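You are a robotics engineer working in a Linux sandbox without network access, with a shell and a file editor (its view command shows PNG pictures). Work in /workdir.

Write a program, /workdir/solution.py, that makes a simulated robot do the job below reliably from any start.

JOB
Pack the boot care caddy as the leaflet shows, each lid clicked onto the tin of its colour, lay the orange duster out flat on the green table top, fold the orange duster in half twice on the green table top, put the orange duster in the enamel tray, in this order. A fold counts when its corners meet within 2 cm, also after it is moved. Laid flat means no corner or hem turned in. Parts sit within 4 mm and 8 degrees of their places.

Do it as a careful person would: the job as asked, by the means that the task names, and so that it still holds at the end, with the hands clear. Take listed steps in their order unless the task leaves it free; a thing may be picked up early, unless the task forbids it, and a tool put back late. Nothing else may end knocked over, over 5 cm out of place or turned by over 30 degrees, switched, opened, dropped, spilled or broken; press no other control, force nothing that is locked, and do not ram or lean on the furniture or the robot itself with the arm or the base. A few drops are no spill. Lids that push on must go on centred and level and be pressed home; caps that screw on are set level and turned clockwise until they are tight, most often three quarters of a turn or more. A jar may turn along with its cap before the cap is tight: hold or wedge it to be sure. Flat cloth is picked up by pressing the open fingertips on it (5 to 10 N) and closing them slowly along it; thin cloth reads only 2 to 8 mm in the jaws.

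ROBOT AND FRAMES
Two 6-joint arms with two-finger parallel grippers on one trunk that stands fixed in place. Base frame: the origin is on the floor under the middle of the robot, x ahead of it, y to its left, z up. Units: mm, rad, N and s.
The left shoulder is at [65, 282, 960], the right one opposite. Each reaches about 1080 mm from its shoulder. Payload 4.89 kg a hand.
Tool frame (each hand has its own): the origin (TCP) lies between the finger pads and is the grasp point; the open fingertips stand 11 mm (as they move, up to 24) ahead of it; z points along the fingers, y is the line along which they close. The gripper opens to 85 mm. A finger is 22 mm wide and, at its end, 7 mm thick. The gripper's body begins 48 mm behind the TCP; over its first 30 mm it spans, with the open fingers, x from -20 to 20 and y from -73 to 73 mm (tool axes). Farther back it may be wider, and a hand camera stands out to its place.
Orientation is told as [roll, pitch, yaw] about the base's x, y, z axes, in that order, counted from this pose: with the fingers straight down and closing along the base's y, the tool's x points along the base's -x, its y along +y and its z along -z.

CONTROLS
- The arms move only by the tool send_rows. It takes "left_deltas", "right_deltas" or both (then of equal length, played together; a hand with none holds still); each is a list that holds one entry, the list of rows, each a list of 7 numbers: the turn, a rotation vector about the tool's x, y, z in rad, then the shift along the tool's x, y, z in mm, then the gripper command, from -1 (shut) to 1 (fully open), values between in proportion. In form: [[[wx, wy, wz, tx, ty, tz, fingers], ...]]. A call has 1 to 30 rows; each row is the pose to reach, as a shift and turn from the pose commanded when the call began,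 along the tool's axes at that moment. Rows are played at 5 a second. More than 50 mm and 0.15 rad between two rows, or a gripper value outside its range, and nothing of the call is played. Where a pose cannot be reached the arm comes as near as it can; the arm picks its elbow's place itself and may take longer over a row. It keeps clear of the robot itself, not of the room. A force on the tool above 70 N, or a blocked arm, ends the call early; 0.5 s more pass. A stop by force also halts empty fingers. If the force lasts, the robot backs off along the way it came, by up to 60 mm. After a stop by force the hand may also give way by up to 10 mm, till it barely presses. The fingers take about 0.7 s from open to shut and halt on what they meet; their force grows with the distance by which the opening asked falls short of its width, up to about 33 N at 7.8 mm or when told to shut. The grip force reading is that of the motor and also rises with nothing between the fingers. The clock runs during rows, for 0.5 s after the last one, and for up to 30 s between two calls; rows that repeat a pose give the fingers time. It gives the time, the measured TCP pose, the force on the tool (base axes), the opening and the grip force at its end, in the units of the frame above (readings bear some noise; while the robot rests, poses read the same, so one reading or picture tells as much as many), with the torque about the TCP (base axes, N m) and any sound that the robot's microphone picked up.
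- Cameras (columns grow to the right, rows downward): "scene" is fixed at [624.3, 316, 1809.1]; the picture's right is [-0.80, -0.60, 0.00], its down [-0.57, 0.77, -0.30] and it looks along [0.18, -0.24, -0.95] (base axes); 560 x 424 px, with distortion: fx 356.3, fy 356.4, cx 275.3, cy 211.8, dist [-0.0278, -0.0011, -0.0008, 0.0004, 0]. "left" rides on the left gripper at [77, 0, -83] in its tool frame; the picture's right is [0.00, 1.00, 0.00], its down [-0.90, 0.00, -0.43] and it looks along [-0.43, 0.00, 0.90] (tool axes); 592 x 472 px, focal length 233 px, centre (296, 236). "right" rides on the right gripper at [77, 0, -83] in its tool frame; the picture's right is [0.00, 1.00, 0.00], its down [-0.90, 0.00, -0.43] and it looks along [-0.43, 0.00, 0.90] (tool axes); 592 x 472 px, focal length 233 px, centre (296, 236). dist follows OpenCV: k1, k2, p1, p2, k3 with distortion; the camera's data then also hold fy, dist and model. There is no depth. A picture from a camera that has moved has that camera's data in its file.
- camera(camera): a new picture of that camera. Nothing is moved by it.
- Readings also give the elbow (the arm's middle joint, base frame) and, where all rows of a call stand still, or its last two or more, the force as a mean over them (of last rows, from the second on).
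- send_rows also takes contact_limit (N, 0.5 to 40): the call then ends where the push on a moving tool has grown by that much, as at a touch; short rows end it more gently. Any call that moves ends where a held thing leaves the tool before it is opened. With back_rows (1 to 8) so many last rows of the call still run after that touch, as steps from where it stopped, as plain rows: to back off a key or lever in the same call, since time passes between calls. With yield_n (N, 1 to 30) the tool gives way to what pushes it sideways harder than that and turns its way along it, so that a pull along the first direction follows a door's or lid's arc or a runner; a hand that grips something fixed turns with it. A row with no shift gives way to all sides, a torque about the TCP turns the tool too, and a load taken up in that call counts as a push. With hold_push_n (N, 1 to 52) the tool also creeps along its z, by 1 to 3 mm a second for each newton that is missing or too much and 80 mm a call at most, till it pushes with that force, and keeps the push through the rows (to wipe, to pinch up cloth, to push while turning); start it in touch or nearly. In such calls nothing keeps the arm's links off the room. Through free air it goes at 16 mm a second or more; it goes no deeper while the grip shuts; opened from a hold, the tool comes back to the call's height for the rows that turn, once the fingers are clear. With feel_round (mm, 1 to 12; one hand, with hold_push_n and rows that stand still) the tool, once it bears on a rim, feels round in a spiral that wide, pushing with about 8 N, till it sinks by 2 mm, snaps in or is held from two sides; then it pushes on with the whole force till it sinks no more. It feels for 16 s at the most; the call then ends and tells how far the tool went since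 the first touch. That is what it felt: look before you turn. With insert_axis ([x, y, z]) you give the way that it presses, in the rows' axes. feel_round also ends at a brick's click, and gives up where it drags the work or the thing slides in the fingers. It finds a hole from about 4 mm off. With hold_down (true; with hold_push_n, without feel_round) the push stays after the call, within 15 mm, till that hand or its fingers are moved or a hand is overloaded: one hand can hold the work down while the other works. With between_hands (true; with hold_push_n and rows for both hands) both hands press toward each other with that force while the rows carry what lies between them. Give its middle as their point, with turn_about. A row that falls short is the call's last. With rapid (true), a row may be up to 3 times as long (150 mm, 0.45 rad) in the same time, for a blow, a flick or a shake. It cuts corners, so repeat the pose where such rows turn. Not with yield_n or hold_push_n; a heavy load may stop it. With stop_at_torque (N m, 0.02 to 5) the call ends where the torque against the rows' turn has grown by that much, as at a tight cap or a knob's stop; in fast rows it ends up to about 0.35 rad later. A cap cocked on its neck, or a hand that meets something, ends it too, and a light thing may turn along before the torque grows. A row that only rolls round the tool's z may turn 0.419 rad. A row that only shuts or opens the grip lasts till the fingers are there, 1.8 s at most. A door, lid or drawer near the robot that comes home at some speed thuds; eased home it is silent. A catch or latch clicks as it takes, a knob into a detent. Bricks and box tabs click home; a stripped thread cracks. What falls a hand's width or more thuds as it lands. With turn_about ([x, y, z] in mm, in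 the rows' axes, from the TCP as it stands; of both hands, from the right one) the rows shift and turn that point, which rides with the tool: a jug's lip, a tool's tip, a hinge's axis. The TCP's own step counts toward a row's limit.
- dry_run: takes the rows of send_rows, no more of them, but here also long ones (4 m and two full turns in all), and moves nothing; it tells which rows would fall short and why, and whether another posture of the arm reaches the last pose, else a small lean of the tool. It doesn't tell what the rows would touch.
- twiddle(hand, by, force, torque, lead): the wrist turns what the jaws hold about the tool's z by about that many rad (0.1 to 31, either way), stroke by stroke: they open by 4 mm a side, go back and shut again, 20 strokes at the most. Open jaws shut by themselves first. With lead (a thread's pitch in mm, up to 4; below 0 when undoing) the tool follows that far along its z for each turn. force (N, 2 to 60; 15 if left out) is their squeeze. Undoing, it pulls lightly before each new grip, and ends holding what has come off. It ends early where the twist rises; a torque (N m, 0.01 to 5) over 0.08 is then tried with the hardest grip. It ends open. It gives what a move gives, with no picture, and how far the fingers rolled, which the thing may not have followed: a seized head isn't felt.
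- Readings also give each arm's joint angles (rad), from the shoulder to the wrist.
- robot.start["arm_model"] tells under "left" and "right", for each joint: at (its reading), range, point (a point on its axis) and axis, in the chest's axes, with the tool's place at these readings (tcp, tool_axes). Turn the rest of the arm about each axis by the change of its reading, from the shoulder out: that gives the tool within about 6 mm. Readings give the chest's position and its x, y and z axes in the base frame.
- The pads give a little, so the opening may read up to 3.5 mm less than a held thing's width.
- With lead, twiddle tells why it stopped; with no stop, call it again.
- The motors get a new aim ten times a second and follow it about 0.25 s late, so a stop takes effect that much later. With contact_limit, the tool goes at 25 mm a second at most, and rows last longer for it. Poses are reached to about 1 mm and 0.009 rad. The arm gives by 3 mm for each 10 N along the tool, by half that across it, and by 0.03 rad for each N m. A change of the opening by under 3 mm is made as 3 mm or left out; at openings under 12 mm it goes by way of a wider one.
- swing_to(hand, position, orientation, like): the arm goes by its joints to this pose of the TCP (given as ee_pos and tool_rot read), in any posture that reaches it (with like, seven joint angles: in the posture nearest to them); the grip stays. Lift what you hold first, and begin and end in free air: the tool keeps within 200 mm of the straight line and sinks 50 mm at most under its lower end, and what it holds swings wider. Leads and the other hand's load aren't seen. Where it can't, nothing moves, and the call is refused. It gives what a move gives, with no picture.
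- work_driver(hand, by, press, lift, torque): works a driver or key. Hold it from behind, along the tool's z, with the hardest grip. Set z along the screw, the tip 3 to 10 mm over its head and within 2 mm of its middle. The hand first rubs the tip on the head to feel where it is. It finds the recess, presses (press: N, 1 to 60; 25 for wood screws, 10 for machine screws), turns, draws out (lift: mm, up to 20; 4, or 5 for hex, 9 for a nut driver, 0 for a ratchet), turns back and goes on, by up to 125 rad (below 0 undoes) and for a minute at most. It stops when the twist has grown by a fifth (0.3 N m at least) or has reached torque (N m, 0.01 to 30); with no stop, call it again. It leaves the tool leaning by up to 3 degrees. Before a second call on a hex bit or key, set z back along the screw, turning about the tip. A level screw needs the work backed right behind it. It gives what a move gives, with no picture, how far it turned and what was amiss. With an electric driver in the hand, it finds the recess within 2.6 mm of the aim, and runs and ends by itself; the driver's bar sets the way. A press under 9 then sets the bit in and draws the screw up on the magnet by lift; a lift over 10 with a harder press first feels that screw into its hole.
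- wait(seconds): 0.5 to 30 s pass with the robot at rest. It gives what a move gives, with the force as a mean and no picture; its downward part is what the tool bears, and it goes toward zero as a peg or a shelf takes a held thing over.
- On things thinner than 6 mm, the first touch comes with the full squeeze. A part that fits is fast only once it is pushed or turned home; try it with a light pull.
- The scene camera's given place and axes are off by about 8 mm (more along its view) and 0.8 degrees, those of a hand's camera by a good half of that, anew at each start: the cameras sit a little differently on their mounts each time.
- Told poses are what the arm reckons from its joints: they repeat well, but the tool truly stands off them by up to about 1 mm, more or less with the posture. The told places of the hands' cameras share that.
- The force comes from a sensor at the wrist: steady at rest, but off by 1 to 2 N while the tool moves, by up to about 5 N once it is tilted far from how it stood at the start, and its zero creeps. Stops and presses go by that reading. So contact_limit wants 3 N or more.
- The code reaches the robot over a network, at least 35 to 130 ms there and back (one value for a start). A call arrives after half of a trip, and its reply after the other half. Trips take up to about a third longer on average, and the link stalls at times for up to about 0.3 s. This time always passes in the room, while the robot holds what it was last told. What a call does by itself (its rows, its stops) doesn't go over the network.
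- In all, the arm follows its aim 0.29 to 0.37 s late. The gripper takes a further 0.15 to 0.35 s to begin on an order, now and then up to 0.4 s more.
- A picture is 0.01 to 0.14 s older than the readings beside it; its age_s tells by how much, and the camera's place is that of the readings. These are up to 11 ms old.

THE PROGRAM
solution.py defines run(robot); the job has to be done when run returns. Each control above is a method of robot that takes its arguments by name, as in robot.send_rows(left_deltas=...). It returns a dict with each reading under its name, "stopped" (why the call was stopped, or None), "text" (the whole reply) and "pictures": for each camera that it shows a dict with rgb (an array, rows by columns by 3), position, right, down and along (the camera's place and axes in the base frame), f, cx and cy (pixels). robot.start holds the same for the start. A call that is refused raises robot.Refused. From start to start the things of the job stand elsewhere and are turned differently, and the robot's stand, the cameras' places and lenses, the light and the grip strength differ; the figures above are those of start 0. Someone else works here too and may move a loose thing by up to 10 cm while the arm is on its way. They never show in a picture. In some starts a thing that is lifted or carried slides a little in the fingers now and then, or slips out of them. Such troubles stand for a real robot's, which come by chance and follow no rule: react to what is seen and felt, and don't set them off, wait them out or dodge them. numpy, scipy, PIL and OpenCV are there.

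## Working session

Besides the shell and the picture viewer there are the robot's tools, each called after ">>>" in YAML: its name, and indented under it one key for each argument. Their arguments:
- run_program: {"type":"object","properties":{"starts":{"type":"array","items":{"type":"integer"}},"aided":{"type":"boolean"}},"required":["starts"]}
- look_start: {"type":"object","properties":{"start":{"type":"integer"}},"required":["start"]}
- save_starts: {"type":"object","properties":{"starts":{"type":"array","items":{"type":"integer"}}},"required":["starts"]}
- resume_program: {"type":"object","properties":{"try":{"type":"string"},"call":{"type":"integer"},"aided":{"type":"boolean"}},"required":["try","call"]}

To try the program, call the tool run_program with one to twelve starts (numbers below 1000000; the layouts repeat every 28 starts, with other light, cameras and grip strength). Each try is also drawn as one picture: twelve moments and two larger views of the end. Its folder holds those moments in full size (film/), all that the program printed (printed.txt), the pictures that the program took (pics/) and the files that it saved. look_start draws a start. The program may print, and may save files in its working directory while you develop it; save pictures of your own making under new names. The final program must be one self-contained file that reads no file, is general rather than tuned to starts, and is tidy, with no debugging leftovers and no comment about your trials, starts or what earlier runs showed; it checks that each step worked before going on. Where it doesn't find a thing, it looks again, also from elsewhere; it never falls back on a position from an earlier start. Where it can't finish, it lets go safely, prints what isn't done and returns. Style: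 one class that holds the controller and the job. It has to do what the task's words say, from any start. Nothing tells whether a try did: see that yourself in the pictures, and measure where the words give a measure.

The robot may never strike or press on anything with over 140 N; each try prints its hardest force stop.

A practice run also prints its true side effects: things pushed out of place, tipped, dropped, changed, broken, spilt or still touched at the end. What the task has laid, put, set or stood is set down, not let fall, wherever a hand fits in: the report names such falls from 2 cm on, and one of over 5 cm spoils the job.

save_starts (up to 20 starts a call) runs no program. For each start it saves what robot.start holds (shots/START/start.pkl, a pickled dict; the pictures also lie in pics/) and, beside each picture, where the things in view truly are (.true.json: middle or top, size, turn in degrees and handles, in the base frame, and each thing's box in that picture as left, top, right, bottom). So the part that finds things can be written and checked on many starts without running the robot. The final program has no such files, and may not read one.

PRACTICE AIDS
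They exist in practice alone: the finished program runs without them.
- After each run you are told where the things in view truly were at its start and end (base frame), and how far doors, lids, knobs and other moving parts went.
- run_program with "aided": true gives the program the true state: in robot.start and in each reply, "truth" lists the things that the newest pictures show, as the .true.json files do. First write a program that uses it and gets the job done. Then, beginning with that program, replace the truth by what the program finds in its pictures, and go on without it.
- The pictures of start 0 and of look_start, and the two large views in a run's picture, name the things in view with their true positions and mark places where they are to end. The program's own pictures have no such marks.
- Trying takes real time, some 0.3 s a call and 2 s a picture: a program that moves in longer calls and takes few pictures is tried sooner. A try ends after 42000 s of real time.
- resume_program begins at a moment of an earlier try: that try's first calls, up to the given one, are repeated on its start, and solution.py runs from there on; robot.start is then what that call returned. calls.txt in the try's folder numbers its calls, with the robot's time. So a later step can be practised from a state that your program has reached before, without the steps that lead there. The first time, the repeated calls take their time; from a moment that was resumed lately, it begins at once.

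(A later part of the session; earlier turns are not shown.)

```bash
cd /workdir && cat src/f_cloth.py
```

```text
    # ---------------------------------------------------------------- seeing the duster and the tray

    def orange(self, view, places, level):
        """Where a view shows the duster's colour, the caddy apart, and where it shows anything."""
        tone, shown = self.plan_view(view, places, TABLE + level)
        orange = (shown & (self.likeness(tone, "orange") > 0.5)).astype(np.uint8)
        step = places[1, 0, 0] - places[0, 0, 0]
        margin = 4 if view.camera in self.calibrated else 14
        for name, (position, axes) in self.things.items():
            half_x, half_y, height = np.add(SIZE[shape_of(name)], margin)
            box = position + np.array(list(itertools.product((-half_x, half_x), (-half_y, half_y), (0, height)))) @ axes.T
            shadow = view.eye + (box - view.eye) * (TABLE + level - view.eye[2]) / (box - view.eye)[:, 2:]
            if name != TRAY:
                hull = cv2.convexHull(((shadow[:, 1::-1] - places[0, 0, ::-1]) / step).astype(np.int32))
                cv2.fillConvexPoly(orange, hull, 0)
        return cv2.medianBlur(orange, 3), shown

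    def silhouette(self, view, centre, level=2.0):
        """The outline of the duster as a view shows it, counter-clockwise, with a point every millimetre."""
        places = self.grid(centre, 340, 1)
        orange, shown = self.orange(view, places, level)
        local = (places @ self.table.axes[:2, :2])
        orange *= np.all((local > self.table.low - 25) & (local < self.table.high), -1)
        contours, _ = cv2.findContours(orange, cv2.RETR_EXTERNAL, cv2.CHAIN_APPROX_NONE)
        contour = max(contours, key=cv2.contourArea, default=None)
        if contour is None or cv2.contourArea(contour) < 10000:
            return None
        contour = contour[:, 0, ::-1]
        cut = ndimage.binary_dilation(np.pad(~shown[1:-1, 1:-1], 1, constant_values=True), iterations=3)
        rim = ndimage.gaussian_filter1d(places[0, 0] + contour, 1.5, axis=0, mode="wrap")
        area = cv2.contourArea(rim.astype(np.float32), oriented=True)
        rim = np.concatenate([rim, rim[:1]])[::int(np.sign(area))]
        walked = np.concatenate([[0], np.cumsum(np.linalg.norm(np.diff(rim, axis=0), axis=1))])
        rim = np.stack([np.interp(np.arange(int(walked[-1])), walked, rim[:, k]) for k in (0, 1)], 1)
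        moments = cv2.moments(rim.astype(np.float32))
        return SimpleNamespace(rim=rim, area=abs(area), cut=cut[tuple(contour.T)].sum() > 8, view=view,
                               centre=np.array([moments["m10"], moments["m01"]]) / moments["m00"])

    def spot_duster(self, views):
        """Where the views show the largest patch of the duster's colour on the table."""
        places = self.grid((700, 0), 900, 5)
        local = places @ self.table.axes[:2, :2]
        inside = np.all((local > self.table.low) & (local < self.table.high - 20), -1)
        patches = []
        for view in views:
            labels, count = ndimage.label(self.orange(view, places, 15)[0] * inside)
            patches += [places[labels == label + 1] for label in range(count)]
        largest = max(patches, key=len, default=[])
        return largest.mean(0) if len(largest) > 250 else None

    def see_duster(self):
        """Looks at the duster from above until all of it is in the picture, searching the table if need be."""
        spots = self.table_spots()[::3]
        for attempt in range(8):
            if self.duster is None:
                spot = spots[attempt % len(spots)]
                hand = "left" if spot[1] > -100 else "right"
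                self.park(OTHER[hand])
                self.duster = self.spot_duster([self.look_at(hand, spot, 420, opening=85), self.look("scene")])
                continue
            target = at(self.duster, TABLE)
            hand = self.packer if np.linalg.norm(target - self.shoulder(self.packer)) < 1020 else OTHER[self.packer]
            self.park(OTHER[hand])
            seen = self.silhouette(self.look_at(hand, target, 340 + 25 * min(attempt, 3), opening=85), target)
            self.dbg_cloth(seen)  #DBG
            self.duster = seen and seen.centre
            if seen and (not seen.cut or attempt > 2):
                return seen
        raise RuntimeError("the duster is not to be seen")

    def see_tray(self, views):
        """Finds the tray, going to look at the likeliest places of it in the views."""
        guesses = [guess for view in views for guess in self.guess_blocks(view, TRAY, (700, 0), 700)
                   if self.on_table(guess[1], -60)]
        places = [self.things.pop(TRAY)[0]] if TRAY in self.things else []
        places += [guess[1] for guess in sorted(guesses, key=lambda guess: -guess[0])[:3]]
        for place in places + self.table_spots()[::2]:
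            for _ in range(2):
                hand = "left" if place[1] > 0 else "right"
                self.park(OTHER[hand])
                view = self.look_at(hand, place, 340, opening=85)
                guesses = [guess for guess in self.guess_blocks(view, TRAY, place, 330) if self.on_table(guess[1], -60)]
                if not guesses:
                    break
                score, place, yaw = guesses[0]
                self.dbg_tray(guesses[0])  #DBG
                if score > 0.6:
                    self.things[TRAY] = place, spin(yaw)
                    return view
        raise RuntimeError("the tray is not to be seen")

    @staticmethod
    def corner(rim, index):
        """The tip of the outline near a point of it, and the directions of the edges after and before."""
        lines = []
        for way in (1, -1):
            points = rim[(index + way * np.arange(8, 45)) % len(rim)]
            direction = np.linalg.svd(points - points.mean(0))[2][0]
            lines.append((points.mean(0), direction * np.sign(direction @ (points[-1] - points[0]))))
        (first, after), (second, before) = lines
        tip = first + after * np.linalg.lstsq(np.stack([after, -before], 1), second - first, rcond=None)[0][0]
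        blunt = np.linalg.norm(rim - tip, axis=1).min()
        return SimpleNamespace(tip=tip if blunt < 6 else rim[index], index=index, blunt=blunt,
                               after=after, before=before, inward=unit(after + before),
                               angle=(heading(before) - heading(after)) % (2 * np.pi))

    def corners(self, rim):
        """The outline's corners, in their order."""
        ahead, behind = np.roll(rim, -18, 0) - rim, rim - np.roll(rim, 18, 0)
        bend = wrap(heading(ahead.T) - heading(behind.T))
        sharpest = (bend == ndimage.maximum_filter1d(bend, 45, mode="wrap")) & (bend > 0.6)
        return [self.corner(rim, index) for index in np.flatnonzero(sharpest)]

    # ---------------------------------------------------------------- choosing where to work

    def map_ground(self, views):
        """Maps how far each place is from the end of the bare table, and from things that stand on it."""
        places = self.grid((700, 0), 900, 4)
        bare = ndimage.binary_closing(self.bare_table(views, places), iterations=3)
        for name in (CADDY, TRAY):
            position, axes = self.things[name]
            bare &= distance_to(shape_of(name), (np.dstack([places, 0 * bare + TABLE + 9]) - position) @ axes) > 0
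        local = places @ self.table.axes[:2, :2]
        self.table.low[1] = np.percentile(local[bare][:, 1], 0.4)
        clear = bare | (local[..., 1] < self.table.low[1] + 12) & (local[..., 1] > self.table.low[1] - 200)
        self.ground = places, *(4 * (ndimage.distance_transform_edt(free) - ndimage.distance_transform_edt(~free))
                                for free in (bare, clear))

    def site(self, lying, passing, hands, facing):
        """The best origin and heading for a lay, whose points must lie on the bare table or pass clear of things
        or be reached by a hand. It should head so far round from straight away from the robot."""
        places, bare, clear = self.ground
        origins = places[(bare > 30) & (np.linalg.norm(places, axis=-1) < 1050)][::3]
        best = None
        for yaw in heading(self.table.axes[:, 0]) + np.radians(np.arange(0, 360, 5)):
            askew = abs(wrap(yaw - facing - heading(origins.T)))
            near, askew = origins[askew < 0.8], askew[askew < 0.8]
            if not len(near):
                continue

            def spread(points):
                return near[:, None] + np.array(points) @ spin(yaw)[:2, :2].T

            cost = 25 * askew ** 2
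            for layer, points, enough in ((clear, passing, 20), (bare, lying, 30)):
                spots = np.moveaxis(spread(points) - places[0, 0], -1, 0) / 4
                room = ndimage.map_coordinates(layer, spots, order=1, mode="nearest").min(1)
                cost += 0.5 * np.maximum(enough - room, 0) + 3 * np.maximum(10 - room, 0)
            for hand, points in hands.items():
                far = np.linalg.norm(spread(points) - self.shoulder(hand)[:2], axis=-1)
                cost += (np.maximum(abs(far - 620) - 180, 0) ** 2).sum(1) / 1200
            if best is None or cost.min() < best[0]:
                best = cost.min(), near[cost.argmin()], yaw, room[cost.argmin()]
        self.P('site', best[0], best[1], np.degrees(wrap(best[2])), best[3])  #DBG
        return best[1:]

    def make_room(self):
        """Pushes the caddy back by a little, and square to the table's edge, with the sides of both fingers."""
        hand, (position, axes), back = self.packer, self.things[CADDY], self.table.axes[:, 1]
        depth = min(46, self.table.back - 105 - position @ back)
        goal = position + (depth - 58 - 10) * back + 13 * UP
        start = goal - (depth + 12 + 60 * abs(axes[:, 0] @ back)) * back
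        stance = heading(back), 0.35 * np.cross(back, UP)
        self.sweep({hand: (start + 130 * UP, *stance)}, {hand: (start + 20 * UP, *stance)}, opening=85, settle=1)
        self.sweep({hand: (start - 14 * UP + 14 * 0.35 * back, *stance)}, {hand: (goal - 14 * UP + 14 * 0.35 * back, *stance)},
                   contact_limit=25)
        self.dbg2('pushed')  #DBG
        self.sweep({hand: (goal - 25 * back, *stance)}, {hand: (goal - 40 * back + 110 * UP, *stance)})
        self.things[CADDY] = position + depth * back, self.table.axes * ((1, 1, 1) if axes[:, 1] @ back > 0 else (-1, -1, 1))
        self.things.update({name: self.seat(name) for name in self.packed})
        view = self.look_at(hand, self.things[CADDY][0], 260, opening=85)
        self.see_caddy(view, {name: self.seat(name) for name in self.packed})

    def choose_bench(self):
        """Chooses the place on the table where the duster is to be laid out; tells how much room it leaves."""
        back, half = self.table.axes[:, 1], SHEET / 2
        middle = 0.6 * self.things[CADDY][0] + 0.4 * self.things[TRAY][0]
        middle += back * (self.table.low[1] + 190 - middle @ back)
        self.map_ground([self.look_at(self.packer, middle, 420, twist, opening=85) for twist in (-0.9, 0.9)])
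        *self.bench, room = self.site(
            patch((-half, half), (-half, half)), patch((-half - 100, -half), (-half, half)),
            {hand: [(-120, 120 * side), (120, 120 * side)] for hand, side in SIDE.items()}, 0.0)
        return room

    def prepare_bench(self):
        """Finds the tray and the duster, and clears a place to work."""
        self.park(self.packer)
        views = [self.look("scene")]
        views.append(self.see_tray(views))
        self.duster = self.spot_duster(views)
        self.park(OTHER[self.packer])
        if self.choose_bench() < 14:
            self.make_room()
            self.choose_bench()

    # ---------------------------------------------------------------- handling cloth

    def tip(self, hand):
        """Where a hand's fingertips are when they are shut."""
        position, axes = self.pose(hand)
        return position + fingertip(0) * axes[:, 2]

    def leaned(self, hand, tip, axes):
        """The tool's pose with its shut fingertips at a place, leaning outward as far as the arm needs."""
        outward = np.cross(unit((tip - self.shoulder(hand)) * (1, 1, 0)), UP)
        lean, change = 0.0, 1.2
        for _ in range(10):
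            tool = turn(lean * outward) @ axes
            pose = tip - fingertip(0) * tool[:, 2], tool
            short = self.posture(hand, pose)[0] > 806
            if not short and lean == 0:
                break
            change /= 2
            lean += change if short else -change
        return pose

    def sweep(self, *stations, step=35.0, opening=None, settle=0, **options):
        """Leads the fingertips of one hand or both through stations: {hand: (place, yaw, lean)}."""
        now = {}
        for hand in stations[0]:
            lean, yaw = split(self.pose(hand)[1])
            place, goal = stations[0][hand][:2]
            likely = self.posture(hand, self.pose(hand))[2] - self.posture(hand, (place, tool_axes(goal)))[2]
            now[hand] = self.tip(hand), goal - likely - wrap(goal - yaw - likely), lean
        dense = {hand: [] for hand in now}
        for start, goal in zip((now,) + stations, stations):
            for hand, share in itertools.product(now, np.linspace(0, 1, 80)):
                tip, yaw, lean = (a + share * (b - a) for a, b in zip(start[hand], goal[hand]))
                dense[hand].append(self.leaned(hand, tip, turn(lean) @ tool_axes(yaw)))
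        effort = np.max([[max(np.linalg.norm(b[0] - a[0]) / step, np.linalg.norm(b[1] - a[1]) / 0.16)
                          for a, b in zip(poses, poses[1:])] for poses in dense.values()], 0).cumsum()
        picks = 1 + np.searchsorted(effort, np.linspace(0, effort[-1], int(effort[-1]) + 2)[1:] - 1e-9)
        picks = np.concatenate([picks, np.full(settle, picks[-1])])
        return self.play({hand: [(*poses[pick], self.opening[hand] if opening is None else float(opening))
                                 for pick in picks] for hand, poses in dense.items()}, **options)

    def stances(self, hand, place, inward, swing):
        """The ways in which a hand can stand to pinch along a direction and turn by swing afterwards."""
        ways = []
        for flip, pitch in itertools.product((-1, 1), np.radians(np.arange(-40, 41, 5))):
            yaw = heading(inward) + flip * np.pi / 2
            axes = tool_axes(yaw, pitch)
            pose = place - fingertip(0) * axes[:, 2], axes
            rolls = [self.posture(hand, (pose[0], tool_axes(yaw + share * swing)))[2] for share in (0, 0.5, 1)]
            room = self.room(raised(pose, 11 * abs(np.sin(pitch))), 40, self.things)
            if self.reaches(hand, pose, 6) and max(np.abs(rolls)) < 2.6 and np.ptp(rolls) < abs(swing) + 0.1 and room > 0:
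                cost = 40 * abs(pitch) + max(np.abs(rolls)) + 2 * max(8 - room, 0)
                ways.append(SimpleNamespace(cost=cost, pose=pose, yaw=yaw, flip=flip, pitch=pitch))
        return sorted(ways, key=lambda way: way.cost)[:14]

    def pinch(self, spots, opening=BITE - 12, force=7.0, clear=22.0):
        """Pinches cloth with one hand or both. A spot is the place of the inner finger, which stays where it is,
        the direction in which the outer finger comes toward it, and how far the hand is to turn afterwards."""
        middles = {hand: at(place - opening / 2 * inward, TABLE) for hand, (place, inward, _) in spots.items()}
        best = None
        for ways in itertools.product(*(self.stances(hand, middles[hand], *spots[hand][1:]) for hand in spots)):
            gap = self.gap({**{hand: self.pose(hand) for hand in SIDE}, **{h: w.pose for h, w in zip(spots, ways)}})
            cost = sum(way.cost for way in ways) + 0.3 * max(45 - gap, 0)
            if gap > 20 and (best is None or cost < best[0]):
                best = cost, dict(zip(spots, ways))
        self.dbg_spots(spots, best)  #DBG
        if best is None:
            raise RuntimeError("the hands cannot get at the duster")

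        def above(height):
            return {hand: (middles[hand] + (height + 11 * abs(np.sin(way.pitch))) * UP, way.yaw, split(way.pose[1])[0])
                    for hand, way in best[1].items()}

        for hand in sorted(spots, key=lambda hand: np.linalg.norm(self.tip(hand) - middles[hand])):
            self.sweep({hand: above(135)[hand]}, step=45, opening=opening)
        self.sweep(above(clear), settle=1)
        self.sweep(above(7), contact_limit=6)
        self.play({hand: [(*self.pose(hand), opening)] * 4 for hand in spots}, hold_push_n=force)
        self.dbg2('pressed')  #DBG
        widths = [*np.arange(opening, 2.5, -4.0)[1:], 0, 0, 0]
        self.play({hand: [(self.pose(hand)[0] + at(inward, 0) * (opening - width) / 2, self.pose(hand)[1], width)
                          for width in widths] for hand, (_, inward, _) in spots.items()}, hold_push_n=force)
        self.dbg2('pinched')  #DBG
        self.pinched.update({hand: way.flip for hand, way in best[1].items()})
        if all(self.width(hand) > 0.8 for hand in spots):
            return True
        self.let_go(list(spots))
        return False

    def check_grip(self):
        if any(self.width(hand) < 0.8 for hand in self.pinched):
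            raise RuntimeError("the duster is not in the fingers")

    def inward(self, hand):
        """The heading from a pinching hand's outer finger to its inner one."""
        return split(self.pose(hand)[1])[1] - self.pinched[hand] * np.pi / 2

    def let_go(self, hands, opening=BITE - 12):
        """Opens the fingers, the inner one staying where it is, and rises."""
        self.play({hand: [(self.pose(hand)[0] - at(toward(self.inward(hand)), 0) * width / 2, self.pose(hand)[1], width)
                          for width in (opening / 2, opening, opening, opening)] for hand in hands})
        for hand in hands:
            del self.pinched[hand]
        self.play({hand: [(*self.within_reach(hand, raised(self.pose(hand), rise)), opening)
                          for rise in (10, 25, 50, 85, 125)] for hand in hands})

    def carry(self, *stations, **options):
        """Leads the pinching hands through stations: {hand: (place, heading of the pinch)}."""
        yaws, full = {hand: split(self.pose(hand)[1])[1] for hand in stations[0]}, []
        for station in stations:
            for hand, (_, inward) in station.items():
                yaws[hand] += wrap(inward + self.pinched[hand] * np.pi / 2 - yaws[hand])
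            full.append({hand: (place, yaws[hand], np.zeros(3)) for hand, (place, _) in station.items()})
        stopped = self.sweep(*full, **options)
        self.check_grip()
        if stopped and "contact_limit" not in options:
            raise RuntimeError(stopped)
        return stopped

    def lay(self, end, direction, length, inwards, taut=0.0):
        """Lifts the pinched duster, which hangs by up to length, and drags it out on the table in a direction,
        until the middle between the hands is at the end. The pinches head so far round from the direction."""
        hands = list(self.pinched)
        span = (self.tip("left") - self.tip("right"))[:2] if len(hands) == 2 else np.zeros(2)
        middle, half = np.mean([self.tip(hand)[:2] for hand in hands], 0), np.linalg.norm(span) / 2
        swing = (direction + np.pi / 2 - heading(span) + np.pi / 2) % np.pi - np.pi / 2
        before = {hand: self.inward(hand) for hand in hands}

        def station(place, height, share=1.0):
            return {hand: (at(place + SIDE[hand] * half * toward(heading(span) + share * swing), TABLE + height),
                           before[hand] + share * wrap(direction + inwards[hand] - before[hand])) for hand in hands}

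        ahead = toward(direction)
        start, height = end - ahead * (length + 70), length + 15
        self.carry(station(middle, 100, 0), step=20)
        self.carry(station(middle, height + 25, 0),
                   *[station(middle + share * (start - middle), height + 25, share) for share in (0.25, 0.5, 0.75, 1)],
                   settle=2)
        if taut:
            half += taut / 2
            self.carry(station(start, height + 25), contact_limit=4)
            self.dbg2('taut')  #DBG
            half = np.linalg.norm((self.tip("left") - self.tip("right"))[:2]) / 2 - 2
        self.dbg_hang()  #DBG
        self.carry(station(start, height), station(start + 80 * ahead, height - 50), station(end - 20 * ahead, 22),
                   station(end, 12), step=25, settle=1)
        self.dbg2('laid')  #DBG
        self.duster = end - ahead * length / 2

    # ---------------------------------------------------------------- laying the duster flat

    def hold_tray(self, hand):
        """Presses on the tray's floor, so that cloth which has caught on its rim does not take it along."""
        outward = unit((self.things[TRAY][0] - self.shoulder(hand)) * (1, 1, 0))
        place = self.things[TRAY][0] - 25 * outward
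        stance = heading(outward), 0.6 * np.cross(outward, UP)
        self.sweep({hand: (place + 150 * UP - 60 * outward, *stance)}, {hand: (place + 25 * UP, *stance)},
                   opening=0, step=45, settle=1)
        self.sweep({hand: (place - 3 * UP, *stance)}, contact_limit=5)
        self.press(hand, 35, 5, hold_down=True)

    def lift_heap(self, seen, attempt):
        """Pinches the heaped duster off its middle and draws it up clear of the table; gives the hand."""
        hand = min(SIDE, key=lambda hand: np.linalg.norm(seen.centre - self.shoulder(hand)[:2]))
        tray, axes = self.things[TRAY]
        spots = [(corner.tip + BITE * corner.inward, corner.inward, 0) for corner in self.corners(seen.rim)]
        spots = [spot for spot in spots if self.stances(hand, at(spot[0] - 20 * spot[1], TABLE), *spot[1:])
                 and distance_to("tray", (at(spot[0] - BITE * spot[1], TABLE + 9) - tray) @ axes) > 20]
        spots.sort(key=lambda spot: np.linalg.norm(spot[0] - self.bench[0]))
        spots.append((seen.centre, toward(heading(seen.centre - self.shoulder(hand)[:2]) + np.pi / 2), 0))
        place, inward, _ = spots[attempt % len(spots)]
        caught = (distance_to("tray", (np.c_[seen.rim, 0 * seen.rim[:, 0] + TABLE + 9] - tray) @ axes).min() < 15
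                  and np.linalg.norm(tray - self.shoulder(OTHER[hand])) < 1110)
        if caught:
            self.sweep({hand: (at(place, TABLE + 160), 0.0, np.zeros(3))}, step=45)
            self.hold_tray(OTHER[hand])
        if not self.pinch({hand: (place, inward, 0)}, clear=45):
            raise RuntimeError("the duster was not caught")
        self.carry({hand: (at(place, TABLE + 170), self.inward(hand))}, step=18)
        self.carry({hand: (at(place, TABLE + 400), self.inward(hand))})
        if caught:
            self.move(OTHER[hand], raised(self.pose(OTHER[hand]), 60))
        self.park(OTHER[hand])
        return hand

    def pinch_trailing(self, hand, direction, reach, swing):
        """With the other hand still holding, finds the corner that trailed after a lay and pinches it."""
        expected = self.tip(OTHER[hand])[:2] + reach
        for more in (0, 8, 16):
            seen = self.silhouette(self.look_at(hand, at(expected, TABLE), 300, opening=85), expected)
            self.dbg_cloth(seen)  #DBG
            if seen is None:
                break
            corner = self.corner(seen.rim, np.argmin(seen.rim @ toward(direction)))
            if self.pinch({hand: (corner.tip + (BITE + more) * corner.inward, corner.inward, swing)}, BITE - 12 + more / 2):
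                return
        raise RuntimeError("the duster's corner was not caught")

    def open_out(self, seen, attempt):
        """Gets two neighbouring corners of the heaped duster into the hands. Dragged from any point, it trails
        a corner; dragged from that corner and that point, it trails the next corner."""
        first = self.lift_heap(seen, attempt)
        second, side = OTHER[first], SIDE[first]
        end, direction, _ = self.site(patch((-340, -200), (-50, 50)), patch((-440, 30), (-100, 100)),
                                      {first: [(0, 0), (-400, 0)], second: [(-280, 0)]}, side * 1.3)
        self.lay(end, direction, 350, {first: self.inward(first) - direction})
        self.pinch_trailing(second, direction, -280 * toward(direction), 0.0)
        line = heading(self.tip("left") - self.tip("right")) - np.pi / 2
        centre, facing = self.bench
        direction = facing - 0.4 * side
        self.lay(centre + 80 * toward(direction), direction, 245, {hand: self.inward(hand) - line for hand in SIDE})
        self.let_go([first])
        self.pinch_trailing(first, direction, 230 * toward(direction + np.pi - 0.5 * side), -0.5 * side)

    def lay_hem(self):
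        """Lays the duster out on the bench from two neighbouring corners."""
        centre, facing = self.bench
        hang = SHEET - BITE / np.sqrt(2)
        across = heading(self.tip("left") - self.tip("right")) - np.pi / 2
        self.lay(centre + toward(facing) * (hang - SHEET / 2), facing, hang,
                 {hand: side * np.pi / 4 + np.pi * (np.cos(self.inward(hand) - across) < 0)
                  for hand, side in SIDE.items()}, taut=50)
        self.let_go(list(SIDE))

    def find_hem(self, seen):
        """The best pair of corners that look like the ends of a hem and lie side by side for the hands."""
        best = None
        for a, b in itertools.permutations(self.corners(seen.rim), 2):
            edge = seen.rim[np.arange(a.index, a.index + (b.index - a.index) % len(seen.rim)) % len(seen.rim)]
            along, length = unit(b.tip - a.tip), np.linalg.norm(b.tip - a.tip)
            bow = abs((edge - a.tip) @ (-along[1], along[0])).max()
            forward = along @ toward(self.bench[1] + np.pi / 2)
            flaw = (abs(length - SHEET) + bow + a.blunt + b.blunt + 20 * (abs(a.angle - np.pi / 2) + abs(b.angle - np.pi / 2)))
            cost = flaw + 20 * (forward > 0)
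            self.P('hem', a.tip, b.tip, round(length), round(bow), round(flaw)) if flaw < 150 else 0  #DBG
            if abs(forward) > 0.6 and flaw < 90 and (best is None or cost < best.cost):
                best = SimpleNamespace(cost=cost, forward=forward > 0, left=b if forward > 0 else a,
                                       right=a if forward > 0 else b)
        return best

    def relay(self, hem):
        swing = wrap(self.bench[1] + np.pi / 2 - heading(hem.left.tip - hem.right.tip))
        if self.pinch({hand: (corner.tip + BITE * corner.inward, corner.inward,
                              swing + SIDE[hand] * np.pi / 2 * (not hem.forward))
                       for hand, corner in (("left", hem.left), ("right", hem.right))}):
            self.lay_hem()

    def square(self, seen):
        """The corners of the rectangle round the outline, counter-clockwise from the near right one on the bench."""
        box = cv2.boxPoints(cv2.minAreaRect(seen.rim.astype(np.float32)))
        box = box[np.argsort(wrap(heading((box - box.mean(0)).T) - self.bench[1]))]
        self.P('square', box.round().tolist(), 'sides', np.linalg.norm(box - np.roll(box, 1, 0), axis=1), 'area', round(seen.area / SHEET ** 2, 3), 'miss', np.linalg.norm(seen.rim - box[:, None], axis=-1).min(1))  #DBG
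        return box

    def lies_flat(self, seen):
        box = self.square(seen)
        return seen.area > 0.95 * SHEET ** 2 and np.linalg.norm(seen.rim - box[:, None], axis=-1).min(1).max() < 13

    # ---------------------------------------------------------------- folding

    def fold_over(self, moves):
        """Pinches corners and lays them on others. A move is a corner's tip and inward direction, and the goal's."""
        if not self.pinch({hand: (tip + BITE * inward, inward, wrap(heading(-goal_inward) - heading(inward)))
                           for hand, (tip, inward, _, goal_inward) in moves.items()}):
            return False
        stations = []
        for share in np.linspace(0, 1, 9)[1:]:
            station = {}
            for hand, (tip, inward, goal, goal_inward) in moves.items():
                start, end = tip + BITE * inward, goal + BITE * goal_inward
                height = 10 * share + 0.4 * np.linalg.norm(end - start) * np.sin(np.pi * share)
                station[hand] = (at(start + share * (end - start), TABLE + height),
                                 heading(inward) + share * wrap(heading(-goal_inward) - heading(inward)))
            stations.append(station)
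        self.carry(*stations, step=18, settle=1)
        self.dbg2('over')  #DBG
        self.let_go(list(moves))
        return True

    def fold_first(self, seen):
        box = self.square(seen)
        inward = unit(box.mean(0) - box)
        return self.fold_over({"right": (box[0], inward[0], box[1], inward[1]), "left": (box[3], inward[3], box[2], inward[2])})
```

```bash
cd /workdir && cat src/c_vision.py src/d_survey.py
```

```text
    # ---------------------------------------------------------------- pictures

    def prepare(self, camera, picture):
        """Turns a picture into a view, with its colours measured against the green of the table."""
        rgb = cv2.GaussianBlur(np.asarray(picture["rgb"], np.float32), (0, 0), 0.7) + 8
        sample = rgb[::3, ::3].reshape(-1, 3)
        red, blue = (np.log(sample[:, k] / sample[:, 1]) for k in (0, 2))
        green = (red + blue < -0.2) & (red < -0.06) & (blue < 0.03) & (sample[:, 1] > 50)
        if green.sum() > 300:
            self.table_colour[camera] = np.median(sample[green], 0)
        image = (rgb / self.table_colour.get(camera, (120, 150, 125))).astype(np.float32)
        log = np.log(image)
        view = SimpleNamespace(
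            camera=camera, image=image, lens=picture,
            tone=np.dstack([log[..., 0] - log[..., 1], log[..., 2] - log[..., 1], log[..., 1]]),
            slopes=[cv2.Sobel(image, cv2.CV_32F, 1 - k, k, scale=1 / 8) for k in (0, 1)],
            hands={hand: (*self.pose(hand), self.width(hand)) for hand in SIDE})
        self.aim(view)
        return view

    def camera_pose(self, view, mount):
        axes = np.array([view.lens[key] for key in ("right", "down", "along")], float).T
        return np.array(view.lens["position"], float) + axes @ mount[:3], axes @ turn(mount[3:])

    def aim(self, view):
        """Places a view's camera by what is known of its mount, and masks its own gripper."""
        view.eye, view.axes = self.camera_pose(view, self.mount.get(view.camera, np.zeros(6)))
        hidden = np.zeros(view.image.shape[:2], np.uint8)
        if view.camera in SIDE:
            position, axes, width = view.hands[view.camera]
            for hull in hand_hulls(width):
                pixels = self.project(view, position + hull @ axes.T)
                cv2.fillConvexPoly(hidden, cv2.convexHull(pixels.round().astype(np.int32)), 1)
            margin = 9 if view.camera in self.calibrated else 25
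            hidden = cv2.dilate(hidden, cv2.getStructuringElement(cv2.MORPH_ELLIPSE, (margin, margin)))
        hidden[:2] = hidden[-2:] = hidden[:, :2] = hidden[:, -2:] = 1
        view.free = 1 - hidden.astype(np.float32)

    def project(self, view, points, camera=None):
        eye, axes = camera or (view.eye, view.axes)
        local = (points - eye) @ axes
        depth = np.maximum(local[..., 2], 5)
        x, y = np.clip(local[..., 0] / depth, -9, 9), np.clip(local[..., 1] / depth, -9, 9)
        lens = view.lens
        if "dist" in lens:
            k1, k2, p1, p2, k3 = lens["dist"]
            r = np.minimum(x * x + y * y, 2)
            gain = 1 + r * (k1 + r * (k2 + r * k3))
            x, y = (x * gain + 2 * p1 * x * y + p2 * (r + 2 * x * x),
                    y * gain + 2 * p2 * x * y + p1 * (r + 2 * y * y))
        return np.stack([lens["cx"] + lens["f"] * x, lens["cy"] + lens.get("fy", lens["f"]) * y], -1) - 0.5

    @staticmethod
    def sample(image, pixels):
        grid = pixels.reshape(-1, pixels.shape[-2], 2).astype(np.float32)
        values = cv2.remap(image, grid, None, cv2.INTER_LINEAR)
        return values.reshape(pixels.shape[:-1] + image.shape[2:])

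    @staticmethod
    def grid(centre, reach, step):
        """Level places around a centre, indexed by x and then y."""
        offsets = np.arange(-int(reach / step), int(reach / step) + 1) * step
        return np.stack(np.meshgrid(centre[0] + offsets, centre[1] + offsets, indexing="ij"), -1)

    def plan_view(self, view, places, z, image=None):
        """What a view shows at these places on the level z, and where it shows anything."""
        pixels = self.project(view, np.dstack([places, np.full(places.shape[:2], z)]))
        return self.sample(view.tone if image is None else image, pixels), self.sample(view.free, pixels) > 0.99

    @staticmethod
    def likeness(tone, colour):
        """From 0 to 1, how well tones fit a named colour."""
        red, blue, light = tone[..., 0], tone[..., 1], tone[..., 2]
        tests = {
            "table": lambda: ramp(red, 0.11, 0.05) * ramp(red, -0.25, -0.15) * ramp(abs(blue), 0.16, 0.09),
            "green": lambda: ramp(red, 0.07, 0.0),
            "red": lambda: ramp(red, 0.22, 0.3) * ramp(blue, -0.06, 0.03),
            "black": lambda: (ramp(red, 0.04, 0.09) * ramp(blue, 0.03, 0.08) * ramp(red - blue, 0.2, 0.1)
                              * ramp(light, 0.15, 0.0)),
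            "yellow": lambda: ramp(red, 0.08, 0.14) * ramp(red, 0.5, 0.4) * ramp(light, -0.15, 0.0)
                              * ramp(red - blue + 0.5 * light, 0.2, 0.28) * ramp(red - blue, 0.06, 0.12),
            "pale": lambda: ramp(red, 0.04, 0.09) * ramp(red, 0.42, 0.32) * ramp(light, 0.02, 0.12),
            "orange": lambda: ramp(red, 0.25, 0.38) * ramp(blue, 0.08, -0.02),
            "brown": lambda: ramp(red, 0.3, 0.45) * ramp(light, 0.1, -0.1),
            "white": lambda: ramp(red, 0.05, 0.1) * ramp(blue, -0.02, 0.05) * ramp(light, -0.05, 0.1)}
        return tests[colour]()

    # ---------------------------------------------------------------- fitting shapes to edges

    def in_sight(self, view, points, others):
        """Which points lie in the picture, with neither the gripper nor one of the others before them."""
        shown = self.sample(view.free, self.project(view, points)) > 0.99
        rays = points + unit(view.eye - points) * np.arange(4, 100, 4)[:, None, None]
        for name, (position, axes) in others.items():
            shown &= distance_to(shape_of(name), (rays - position) @ axes).min(0) > 1.5
        return shown

    def contrast(self, view, pixels, normals, signs):
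        """Strength of the picture's edge across the normals."""
        slope = sum(self.sample(view.slopes[k], pixels) * normals[:, k, None] for k in (0, 1))
        return np.where(signs == 0, np.linalg.norm(slope, axis=-1), 1.7 * signs * slope[..., 2])

    def fit(self, view, name, pose, freedoms, others=None, slight=()):
        """Fits a thing's pose to a view. A freedom is a shift and turn, searched that far either way;
        the slight ones are only refined."""
        position, axes = pose
        searched, freedoms = len(freedoms), np.array([*freedoms, *slight], float)
        for reach in (None, None, 3.0, 2.0, 2.0):
            local, tangents, signs = outline(name, (view.eye - position) @ axes)
            shown = self.in_sight(view, position + local @ axes.T, others or {})
            if shown.sum() < (35 if name == CADDY else 14):
                return None
            local, tangents, signs = local[shown], tangents[shown], signs[shown]
            arms = local @ axes.T
            pixels = self.project(view, position + arms)
            along = unit(self.project(view, position + arms + tangents @ axes.T) - pixels)
            normals = np.stack([-along[:, 1], along[:, 0]], 1)
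            motions = np.array([freedom[:3] + np.cross(freedom[3:], arms) for freedom in freedoms])
            if reach is None:
                trials = np.array(list(itertools.product(np.linspace(-1, 1, 9), repeat=searched)))
                moved = self.project(view, position + arms + np.tensordot(trials, motions[:searched], 1))
                merit = np.sqrt(ramp(self.contrast(view, moved, normals, signs), 0.02, 0.3)).mean(1)
                change = trials[np.argmax(merit - 0.004 * (trials ** 2).sum(1))] @ freedoms[:searched]
                freedoms = freedoms / 2.5
            else:
                steps = np.arange(-reach - 0.5, reach + 0.75, 0.5)
                profile = self.contrast(view, pixels + steps[:, None, None] * normals, normals, signs)
                peak = (profile[1:-1] >= profile[:-2]) & (profile[1:-1] > profile[2:])
                best = 1 + np.argmax(peak * profile[1:-1] * np.exp(-(steps[1:-1, None] / reach) ** 2), 0)
                before, top, after = (profile[best + k, np.arange(len(best))] for k in (-1, 0, 1))
                offsets = steps[best] + np.clip(0.25 * (after - before) / (2 * top - before - after + 1e-9), -1, 1)
                trust = ramp(top, 0.025, 0.12) * peak.any(0)
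                rates = np.sum((self.project(view, position + arms + motions) - pixels) * normals, -1).T
                amounts = np.zeros(len(freedoms))
                for _ in range(6):
                    weights = trust / (1 + ((offsets - rates @ amounts) / 0.6) ** 2)
                    amounts = np.linalg.solve(rates.T * weights @ rates + 0.02 * np.eye(len(amounts)),
                                              rates.T * weights @ offsets)
                change = amounts @ freedoms
            position, axes = position + change[:3], turn(change[3:]) @ axes
        errors = abs(offsets - rates @ amounts)
        agree = ramp(top, 0.025, 0.06) * peak.any(0) * ramp(errors, 1.6, 0.8)
        return SimpleNamespace(pose=(position, axes), support=agree.mean(), shown=shown.mean(), view=view,
                               local=local, normals=normals, pixels=pixels + offsets[:, None] * normals,
                               trust=trust, error=np.mean(np.minimum(errors, 2) * trust + 1 - trust))

    @staticmethod
    def level_freedoms(shape, reach):
        half_x, half_y, _ = SIZE[shape]
        freedoms = [(reach, 0, 0, 0, 0, 0), (0, reach, 0, 0, 0, 0)]
        return freedoms + [(0, 0, 0, 0, 0, reach / half_x)] * (half_x != half_y)

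    def colour_match(self, view, name, pose, others):
        """How well the colours where a thing is thought to be are its own."""
        colour, shape = name.split()
        eye = (view.eye - pose[0]) @ pose[1]
        if shape == "caddy":
            patches = [("orange", stretch((-120, -12, 26), (120, -12, 26), 20)[0])]
        elif shape == "lid":
            patches = [(colour, np.concatenate([circle(radius, 12, 12)[0] for radius in (6, 12, 25)]))]
        elif shape == "tin":
            patches = [(colour.replace("green", "pale"), np.concatenate([circle(r, 34, 12)[0] for r in (7, 16)]))]
        elif shape == "brush":
            patches = [(colour, np.concatenate([side[0] for side in rectangle(42, 7, 34, 7)]))]
        else:
            near = [spin(heading(eye) + angle)[:, 0] for angle in np.linspace(-0.8, 0.8, 7)]
            patches = [("black", circle(5, 75, 8)[0]), ("brown", 12.5 * np.array(near) + 54 * UP)]
        matches = []
        for colour, local in patches:
            points = pose[0] + local @ pose[1].T
            shown = self.in_sight(view, points, others)
            tones = self.sample(view.tone, self.project(view, points))
            matches.append(self.likeness(tones, colour)[shown].mean() if shown.any() else 0)
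        return min(matches)

    # ---------------------------------------------------------------- finding things

    @staticmethod
    def peaks(score, floor, count, spacing):
        spots = np.argwhere((score == ndimage.maximum_filter(score, spacing)) & (score > floor))
        return sorted(map(tuple, spots), key=lambda spot: -score[spot])[:count]

    def guess_rings(self, view, shape, centre, reach):
        """Likely places of the white ring of a lid or the bright rim of a tin."""
        radius, step = {"lid": 19.0, "tin": 23.7}[shape], 1.5
        places = self.grid(centre, reach, step)
        blue, shown = self.plan_view(view, places, TABLE + SIZE[shape][2], np.ascontiguousarray(view.image[..., 2]))
        blue[~shown] = np.nan
        ridges = []
        for out in circle(1, 0, 20)[0]:
            inner, ring, outer = (np.roll(blue, tuple(np.round(-out[:2] * (radius + k) / step).astype(int)), (0, 1))
                                  for k in (-4.5, 0, 4.5))
            ridges.append(np.nan_to_num(ramp(ring - np.maximum(inner, outer), 0, 0.15), nan=0.25))
        score = cv2.GaussianBlur(np.mean(ridges, 0), (0, 0), 0.6)
        return [(score[spot], at(places[spot], TABLE), 0.0) for spot in self.peaks(score, 0.4, 8, 21)]

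    def guess_blocks(self, view, name, centre, reach):
        """Likely places and headings of a thing whose top is all of one colour."""
        colour, shape = name.split()
        half_x, half_y, height = SIZE[shape]
        step, border = (5, 25) if half_x > 50 else (3, 12)
        places = self.grid(centre, reach, step)
        tone, shown = self.plan_view(view, places, TABLE + height)
        inside = self.likeness(tone, {"wooden": "orange", "green": "pale"}.get(colour, colour))
        around = self.likeness(tone, "table") / 2 + (1 - inside) / 2
        inside, around = (np.where(shown, layer, 0.35).astype(np.float32) for layer in (inside, around))
        offsets = self.grid((0, 0), np.hypot(half_x, half_y) + border, step)
        offsets = np.dstack([offsets, np.full(offsets.shape[:2], height / 2)])
        yaws, scores = np.arange(0, np.pi, np.pi / (1 if half_x == half_y else 24)), []
        for yaw in yaws:
            beyond = distance_to(shape, offsets @ spin(yaw))
            core, rim = beyond < 0, (beyond > 2) & (beyond < border)
            scores.append(cv2.filter2D(inside, -1, core / core.sum()) * cv2.filter2D(around, -1, rim / rim.sum()))
        score, best = np.max(scores, 0), np.argmax(scores, 0)
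        return [(score[spot], at(places[spot], TABLE), yaws[best[spot]]) for spot in self.peaks(score, 0.28, 4, 11)]

    def guess_bottles(self, view, centre, reach):
        """Likely places of the bottle: a small black cap over a brown shoulder."""
        places = self.grid(centre, reach, 2)
        cap, shoulder, body = (self.plan_view(view, places, TABLE + z)[0] for z in (70, 52, 25))
        black, brown = self.likeness(cap, "black"), self.likeness(shoulder, "brown")
        score = ((cv2.blur(black, (7, 7)) - 0.7 * cv2.blur(black, (19, 19))) * np.sqrt(abs(cv2.blur(brown, (13, 13))))
                 * (1 - cv2.blur(self.likeness(body, "table"), (9, 9))))
        return [(score[spot], at(places[spot], TABLE), 0.0) for spot in self.peaks(score, 0.04, 5, 11)]

    def detect(self, view, names, centre, reach):
        """Looks in a view for these things standing on the table; gives the fit of each one found."""
        found, rings = {}, {}
        for name in sorted(names, key=lambda name: ("caddy", "lid", "tin", "brush", "bottle").index(shape_of(name))):
            shape = shape_of(name)
            others = {other: pose for other, pose in self.things.items() if other not in names}
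            others.update({other: fit.pose for other, fit in found.items()})
            if shape == "bottle":
                guesses = self.guess_bottles(view, centre, reach)
            elif shape in ("caddy", "brush") or name == "green tin":
                guesses = self.guess_blocks(view, name, centre, reach)
            else:
                guesses = rings[shape] = rings.get(shape) or self.guess_rings(view, shape, centre, reach)
            best = 0.55
            for (_, place, yaw), flip in itertools.product(guesses, (0, np.pi) if shape == "caddy" else (0,)):
                pose = (place, spin(yaw + flip))
                if not self.on_table(place, -10):
                    continue
                if shape != "caddy" and (self.colour_match(view, name, pose, others) < 0.1 * (shape != "bottle") or any(
                        distance_to(shape_of(other), (place + 6 * UP - position) @ axes) < 5
                        for other, (position, axes) in others.items())):
                    continue
                freedoms = self.level_freedoms(shape, {"caddy": 16, "brush": 10, "bottle": 8}.get(shape, 4))
                fit = self.fit(view, name, pose, freedoms, others)
                if fit:
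                    match = self.colour_match(view, name, fit.pose, others)
                    fit.merit = fit.support * min(1, match + 0.3) * min(1, fit.shown + 0.5)
                    if match > 0.35 and fit.merit > best:
                        best, found[name] = fit.merit, fit
        return found

    # ---------------------------------------------------------------- looking round

    def look(self, camera):
        return self.prepare(camera, self.robot.camera(camera=camera)["pictures"][camera])

    def look_at(self, hand, target, distance, twist=0.0, opening=None):
        """Takes a picture of a place from above, with the hand twisted so far from the arm's heading."""
        bearing = self.posture(hand, (target, tool_axes(0)))[1]
        outward = spin(bearing)[:, 1]
        for lean in np.radians(np.arange(0, 60, 4)):
            axes = turn(-lean * outward) @ tool_axes(bearing + twist)
            pose = target - axes @ (distance * np.array([-0.17, 0, 0.985]) + LENS), axes
            pose = raised(pose, max(TABLE + 135 - pose[0][2], 0))
            if self.reaches(hand, pose, 5):
                break
        while self.table and self.room(pose, 85, {}) < 25:
            pose = pose[0] - 10 * self.table.axes[:, 1], pose[1]
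        self.travel(hand, pose, TABLE + 135, opening=opening, settle=2)
        return self.look(hand)

    def bare_table(self, views, places):
        """Where any of the views shows the green of the table."""
        bare = np.zeros(places.shape[:2], bool)
        for view in views:
            tone, shown = self.plan_view(view, places, TABLE)
            green = shown & (self.likeness(tone, "table") > 0.8)
            bare |= ndimage.binary_opening(green, iterations=2)
        return bare

    def map_table(self, views):
        """Finds the table top as a rectangle, its second axis pointing to the back, where the caddy stands."""
        places = self.grid((700, 0), 900, 5)
        labels, count = ndimage.label(ndimage.binary_closing(self.bare_table(views, places), iterations=2))
        if not count:
            return
        spots = places[labels == 1 + np.argmax(np.bincount(labels.ravel())[1:])]
        _, (first, second), degrees = cv2.minAreaRect(spots.astype(np.float32))
        axes = spin(np.radians(degrees + 90 * (second > first)))
        middle = np.median(spots, 0)
        behind = self.things[CADDY][0][:2] - middle if CADDY in self.things else middle
        axes = axes @ spin(np.pi * (behind @ axes[:2, 1] < 0))
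        low, high = np.percentile(spots @ axes[:2, :2], (0.05, 99.95), axis=0)
        if CADDY in self.things:
            low[1] = np.percentile(spots @ axes[:2, 1], 0.7)
            high[1] = low[1] + TABLE_DEPTH
        self.table = SimpleNamespace(axes=axes, low=low, high=high, back=high[1])

    def on_table(self, place, margin=0):
        if self.table is None:
            return True
        local = (place @ self.table.axes)[:2]
        return bool(np.all(local > self.table.low - margin) and np.all(local < self.table.high + margin))

    def calibrate(self, hand, sightings):
        """Finds how a hand's camera sits on its mount from things that it saw from several sides."""
        groups = []
        for name, fit in sightings:
            group = next((g for g in groups if g[0] == name and np.linalg.norm(g[1][0].pose[0] - fit.pose[0]) < 22
                          and (name != CADDY or g[1][0].pose[1][:, 0] @ fit.pose[1][:, 0] > 0.99)), None)
            if group:
                group[1].append(fit)
            else:
                groups.append((name, [fit]))

        def misfit(values):
            errors = [values[:3] / 20, values[3:6] / 0.04]
            for (name, fits), (dx, dy, yaw) in zip(groups, values[6:].reshape(-1, 3)):
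                errors.append([0.01 * yaw])
                for fit in fits:
                    axes = spin(yaw) @ fits[0].pose[1] if name == CADDY else fit.pose[1]
                    points = fits[0].pose[0] + (dx, dy, 0) + fit.local @ axes.T
                    pixels = self.project(fit.view, points, self.camera_pose(fit.view, values[:6]))
                    errors.append(fit.trust * np.sum((pixels - fit.pixels) * fit.normals, 1))
            return np.concatenate(errors)

        start = np.concatenate([self.mount.get(hand, np.zeros(6)), np.zeros(3 * len(groups))])
        for scale in (2.0, 0.4):
            start = least_squares(misfit, start, loss="cauchy", f_scale=scale, x_scale="jac", max_nfev=15).x
        self.mount[hand] = start[:6]

    def find_caddy(self, views):
        """Goes to look at the likeliest places of the caddy until it is seen well."""
        guesses = [guess for view in views for guess in self.guess_blocks(view, CADDY, (700, 0), 700)
                   if self.on_table(guess[1])]
        places = [guess[1] for guess in sorted(guesses, key=lambda guess: -guess[0])]
        tried = []
        for place in places[:6] + self.table_spots():
            if any(np.linalg.norm(place - other) < 90 for other in tried):
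                continue
            tried.append(place)
            hand = "left" if place[1] > 0 else "right"
            view = self.look_at(hand, place, 290, opening=85)
            fits = []
            for depth in (0, -7, 7, -14, 14, -21, 21):
                self.mount[hand] = np.array([0, 0, depth, 0, 0, 0], float)
                self.aim(view)
                fits += [(fit, self.mount[hand]) for fit in self.detect(view, [CADDY], place, 300).values()]
                if fits and fits[-1][0].merit > 0.9:
                    break
            fit, self.mount[hand] = max(fits, key=lambda pair: pair[0].merit, default=(None, np.zeros(6)))
            self.aim(view)
            if fit and fit.merit > 0.68:
                self.things[CADDY] = fit.pose
                return view
        return None

    def table_spots(self):
        """Places from which the table within the arms' reach can be searched."""
        spots = [at((x, y), TABLE) for y in range(-600, 700, 200) for x in range(350, 1000, 200)]
        return [spot for spot in spots if self.on_table(spot, 30)]

    def survey(self):
        """Finds the table, the caddy and its parts, and calibrates the camera of the hand that packs."""
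        views = [self.prepare(camera, picture) for camera, picture in self.state["pictures"].items()]
        self.map_table(views)
        first = self.find_caddy(views)
        if first is None:
            return False
        hand = self.packer = "left" if self.things[CADDY][0][1] > 0 else "right"
        self.park(OTHER[hand])
        views.append(first)
        self.map_table(views)
        along, backward = self.table.axes[:, 0], self.table.axes[:, 1]
        caddy = self.things[CADDY][0]
        front = caddy + backward * (self.table.low[1] + 150 - caddy @ backward)
        inward = along * np.sign((self.table.low[0] + self.table.high[0]) / 2 - caddy @ along)
        for shift, twist in ((0, 1.4), (230, 0.0), (100, -1.4)):
            views.append(self.look_at(hand, front + shift * inward, 270, twist))
        self.map_table(views)
        own = [view for view in views if view.camera == hand]
        for _ in range(2):
            sightings = []
            for view in own:
                self.aim(view)
                sightings += self.detect(view, [CADDY, *SEATS], front + 100 * inward + 80 * backward, 400).items()
            self.calibrate(hand, [(name, fit) for name, fit in sightings
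                                  if shape_of(name) in ("caddy", "lid", "tin") and fit.merit > 0.65])
            self.calibrated.add(hand)
        for name, fit in sorted(sightings, key=lambda sighting: sighting[1].merit * sighting[1].shown):
            self.things[name] = fit.pose
        for name in SEATS:
            if name not in self.things:
                self.search(name)
        return True

    def update(self, view, centre, reach, wanted):
        """Brings the places of the loose parts up to date from a view; tells whether it shows the wanted one."""
        found = self.detect(view, [name for name in SEATS if name not in self.packed], centre, reach)
        for name, fit in found.items():
            if fit.shown > 0.7 if name == wanted else fit.shown > 0.9 and fit.merit > 0.75:
                self.things[name] = fit.pose
        return wanted in found and found[wanted].shown > 0.7

    def search(self, name):
        """Looks over the table for a part, beginning where it or the caddy was last seen."""
        last = self.things.pop(name, self.things[CADDY])[0]
        spots = sorted(self.table_spots(), key=lambda spot: np.linalg.norm(spot - last))
        for spot in [at(last, TABLE)] + spots[:8]:
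            if self.update(self.look_at(self.packer, spot, 270, opening=85), spot, 300, name):
                return True
        return False
```

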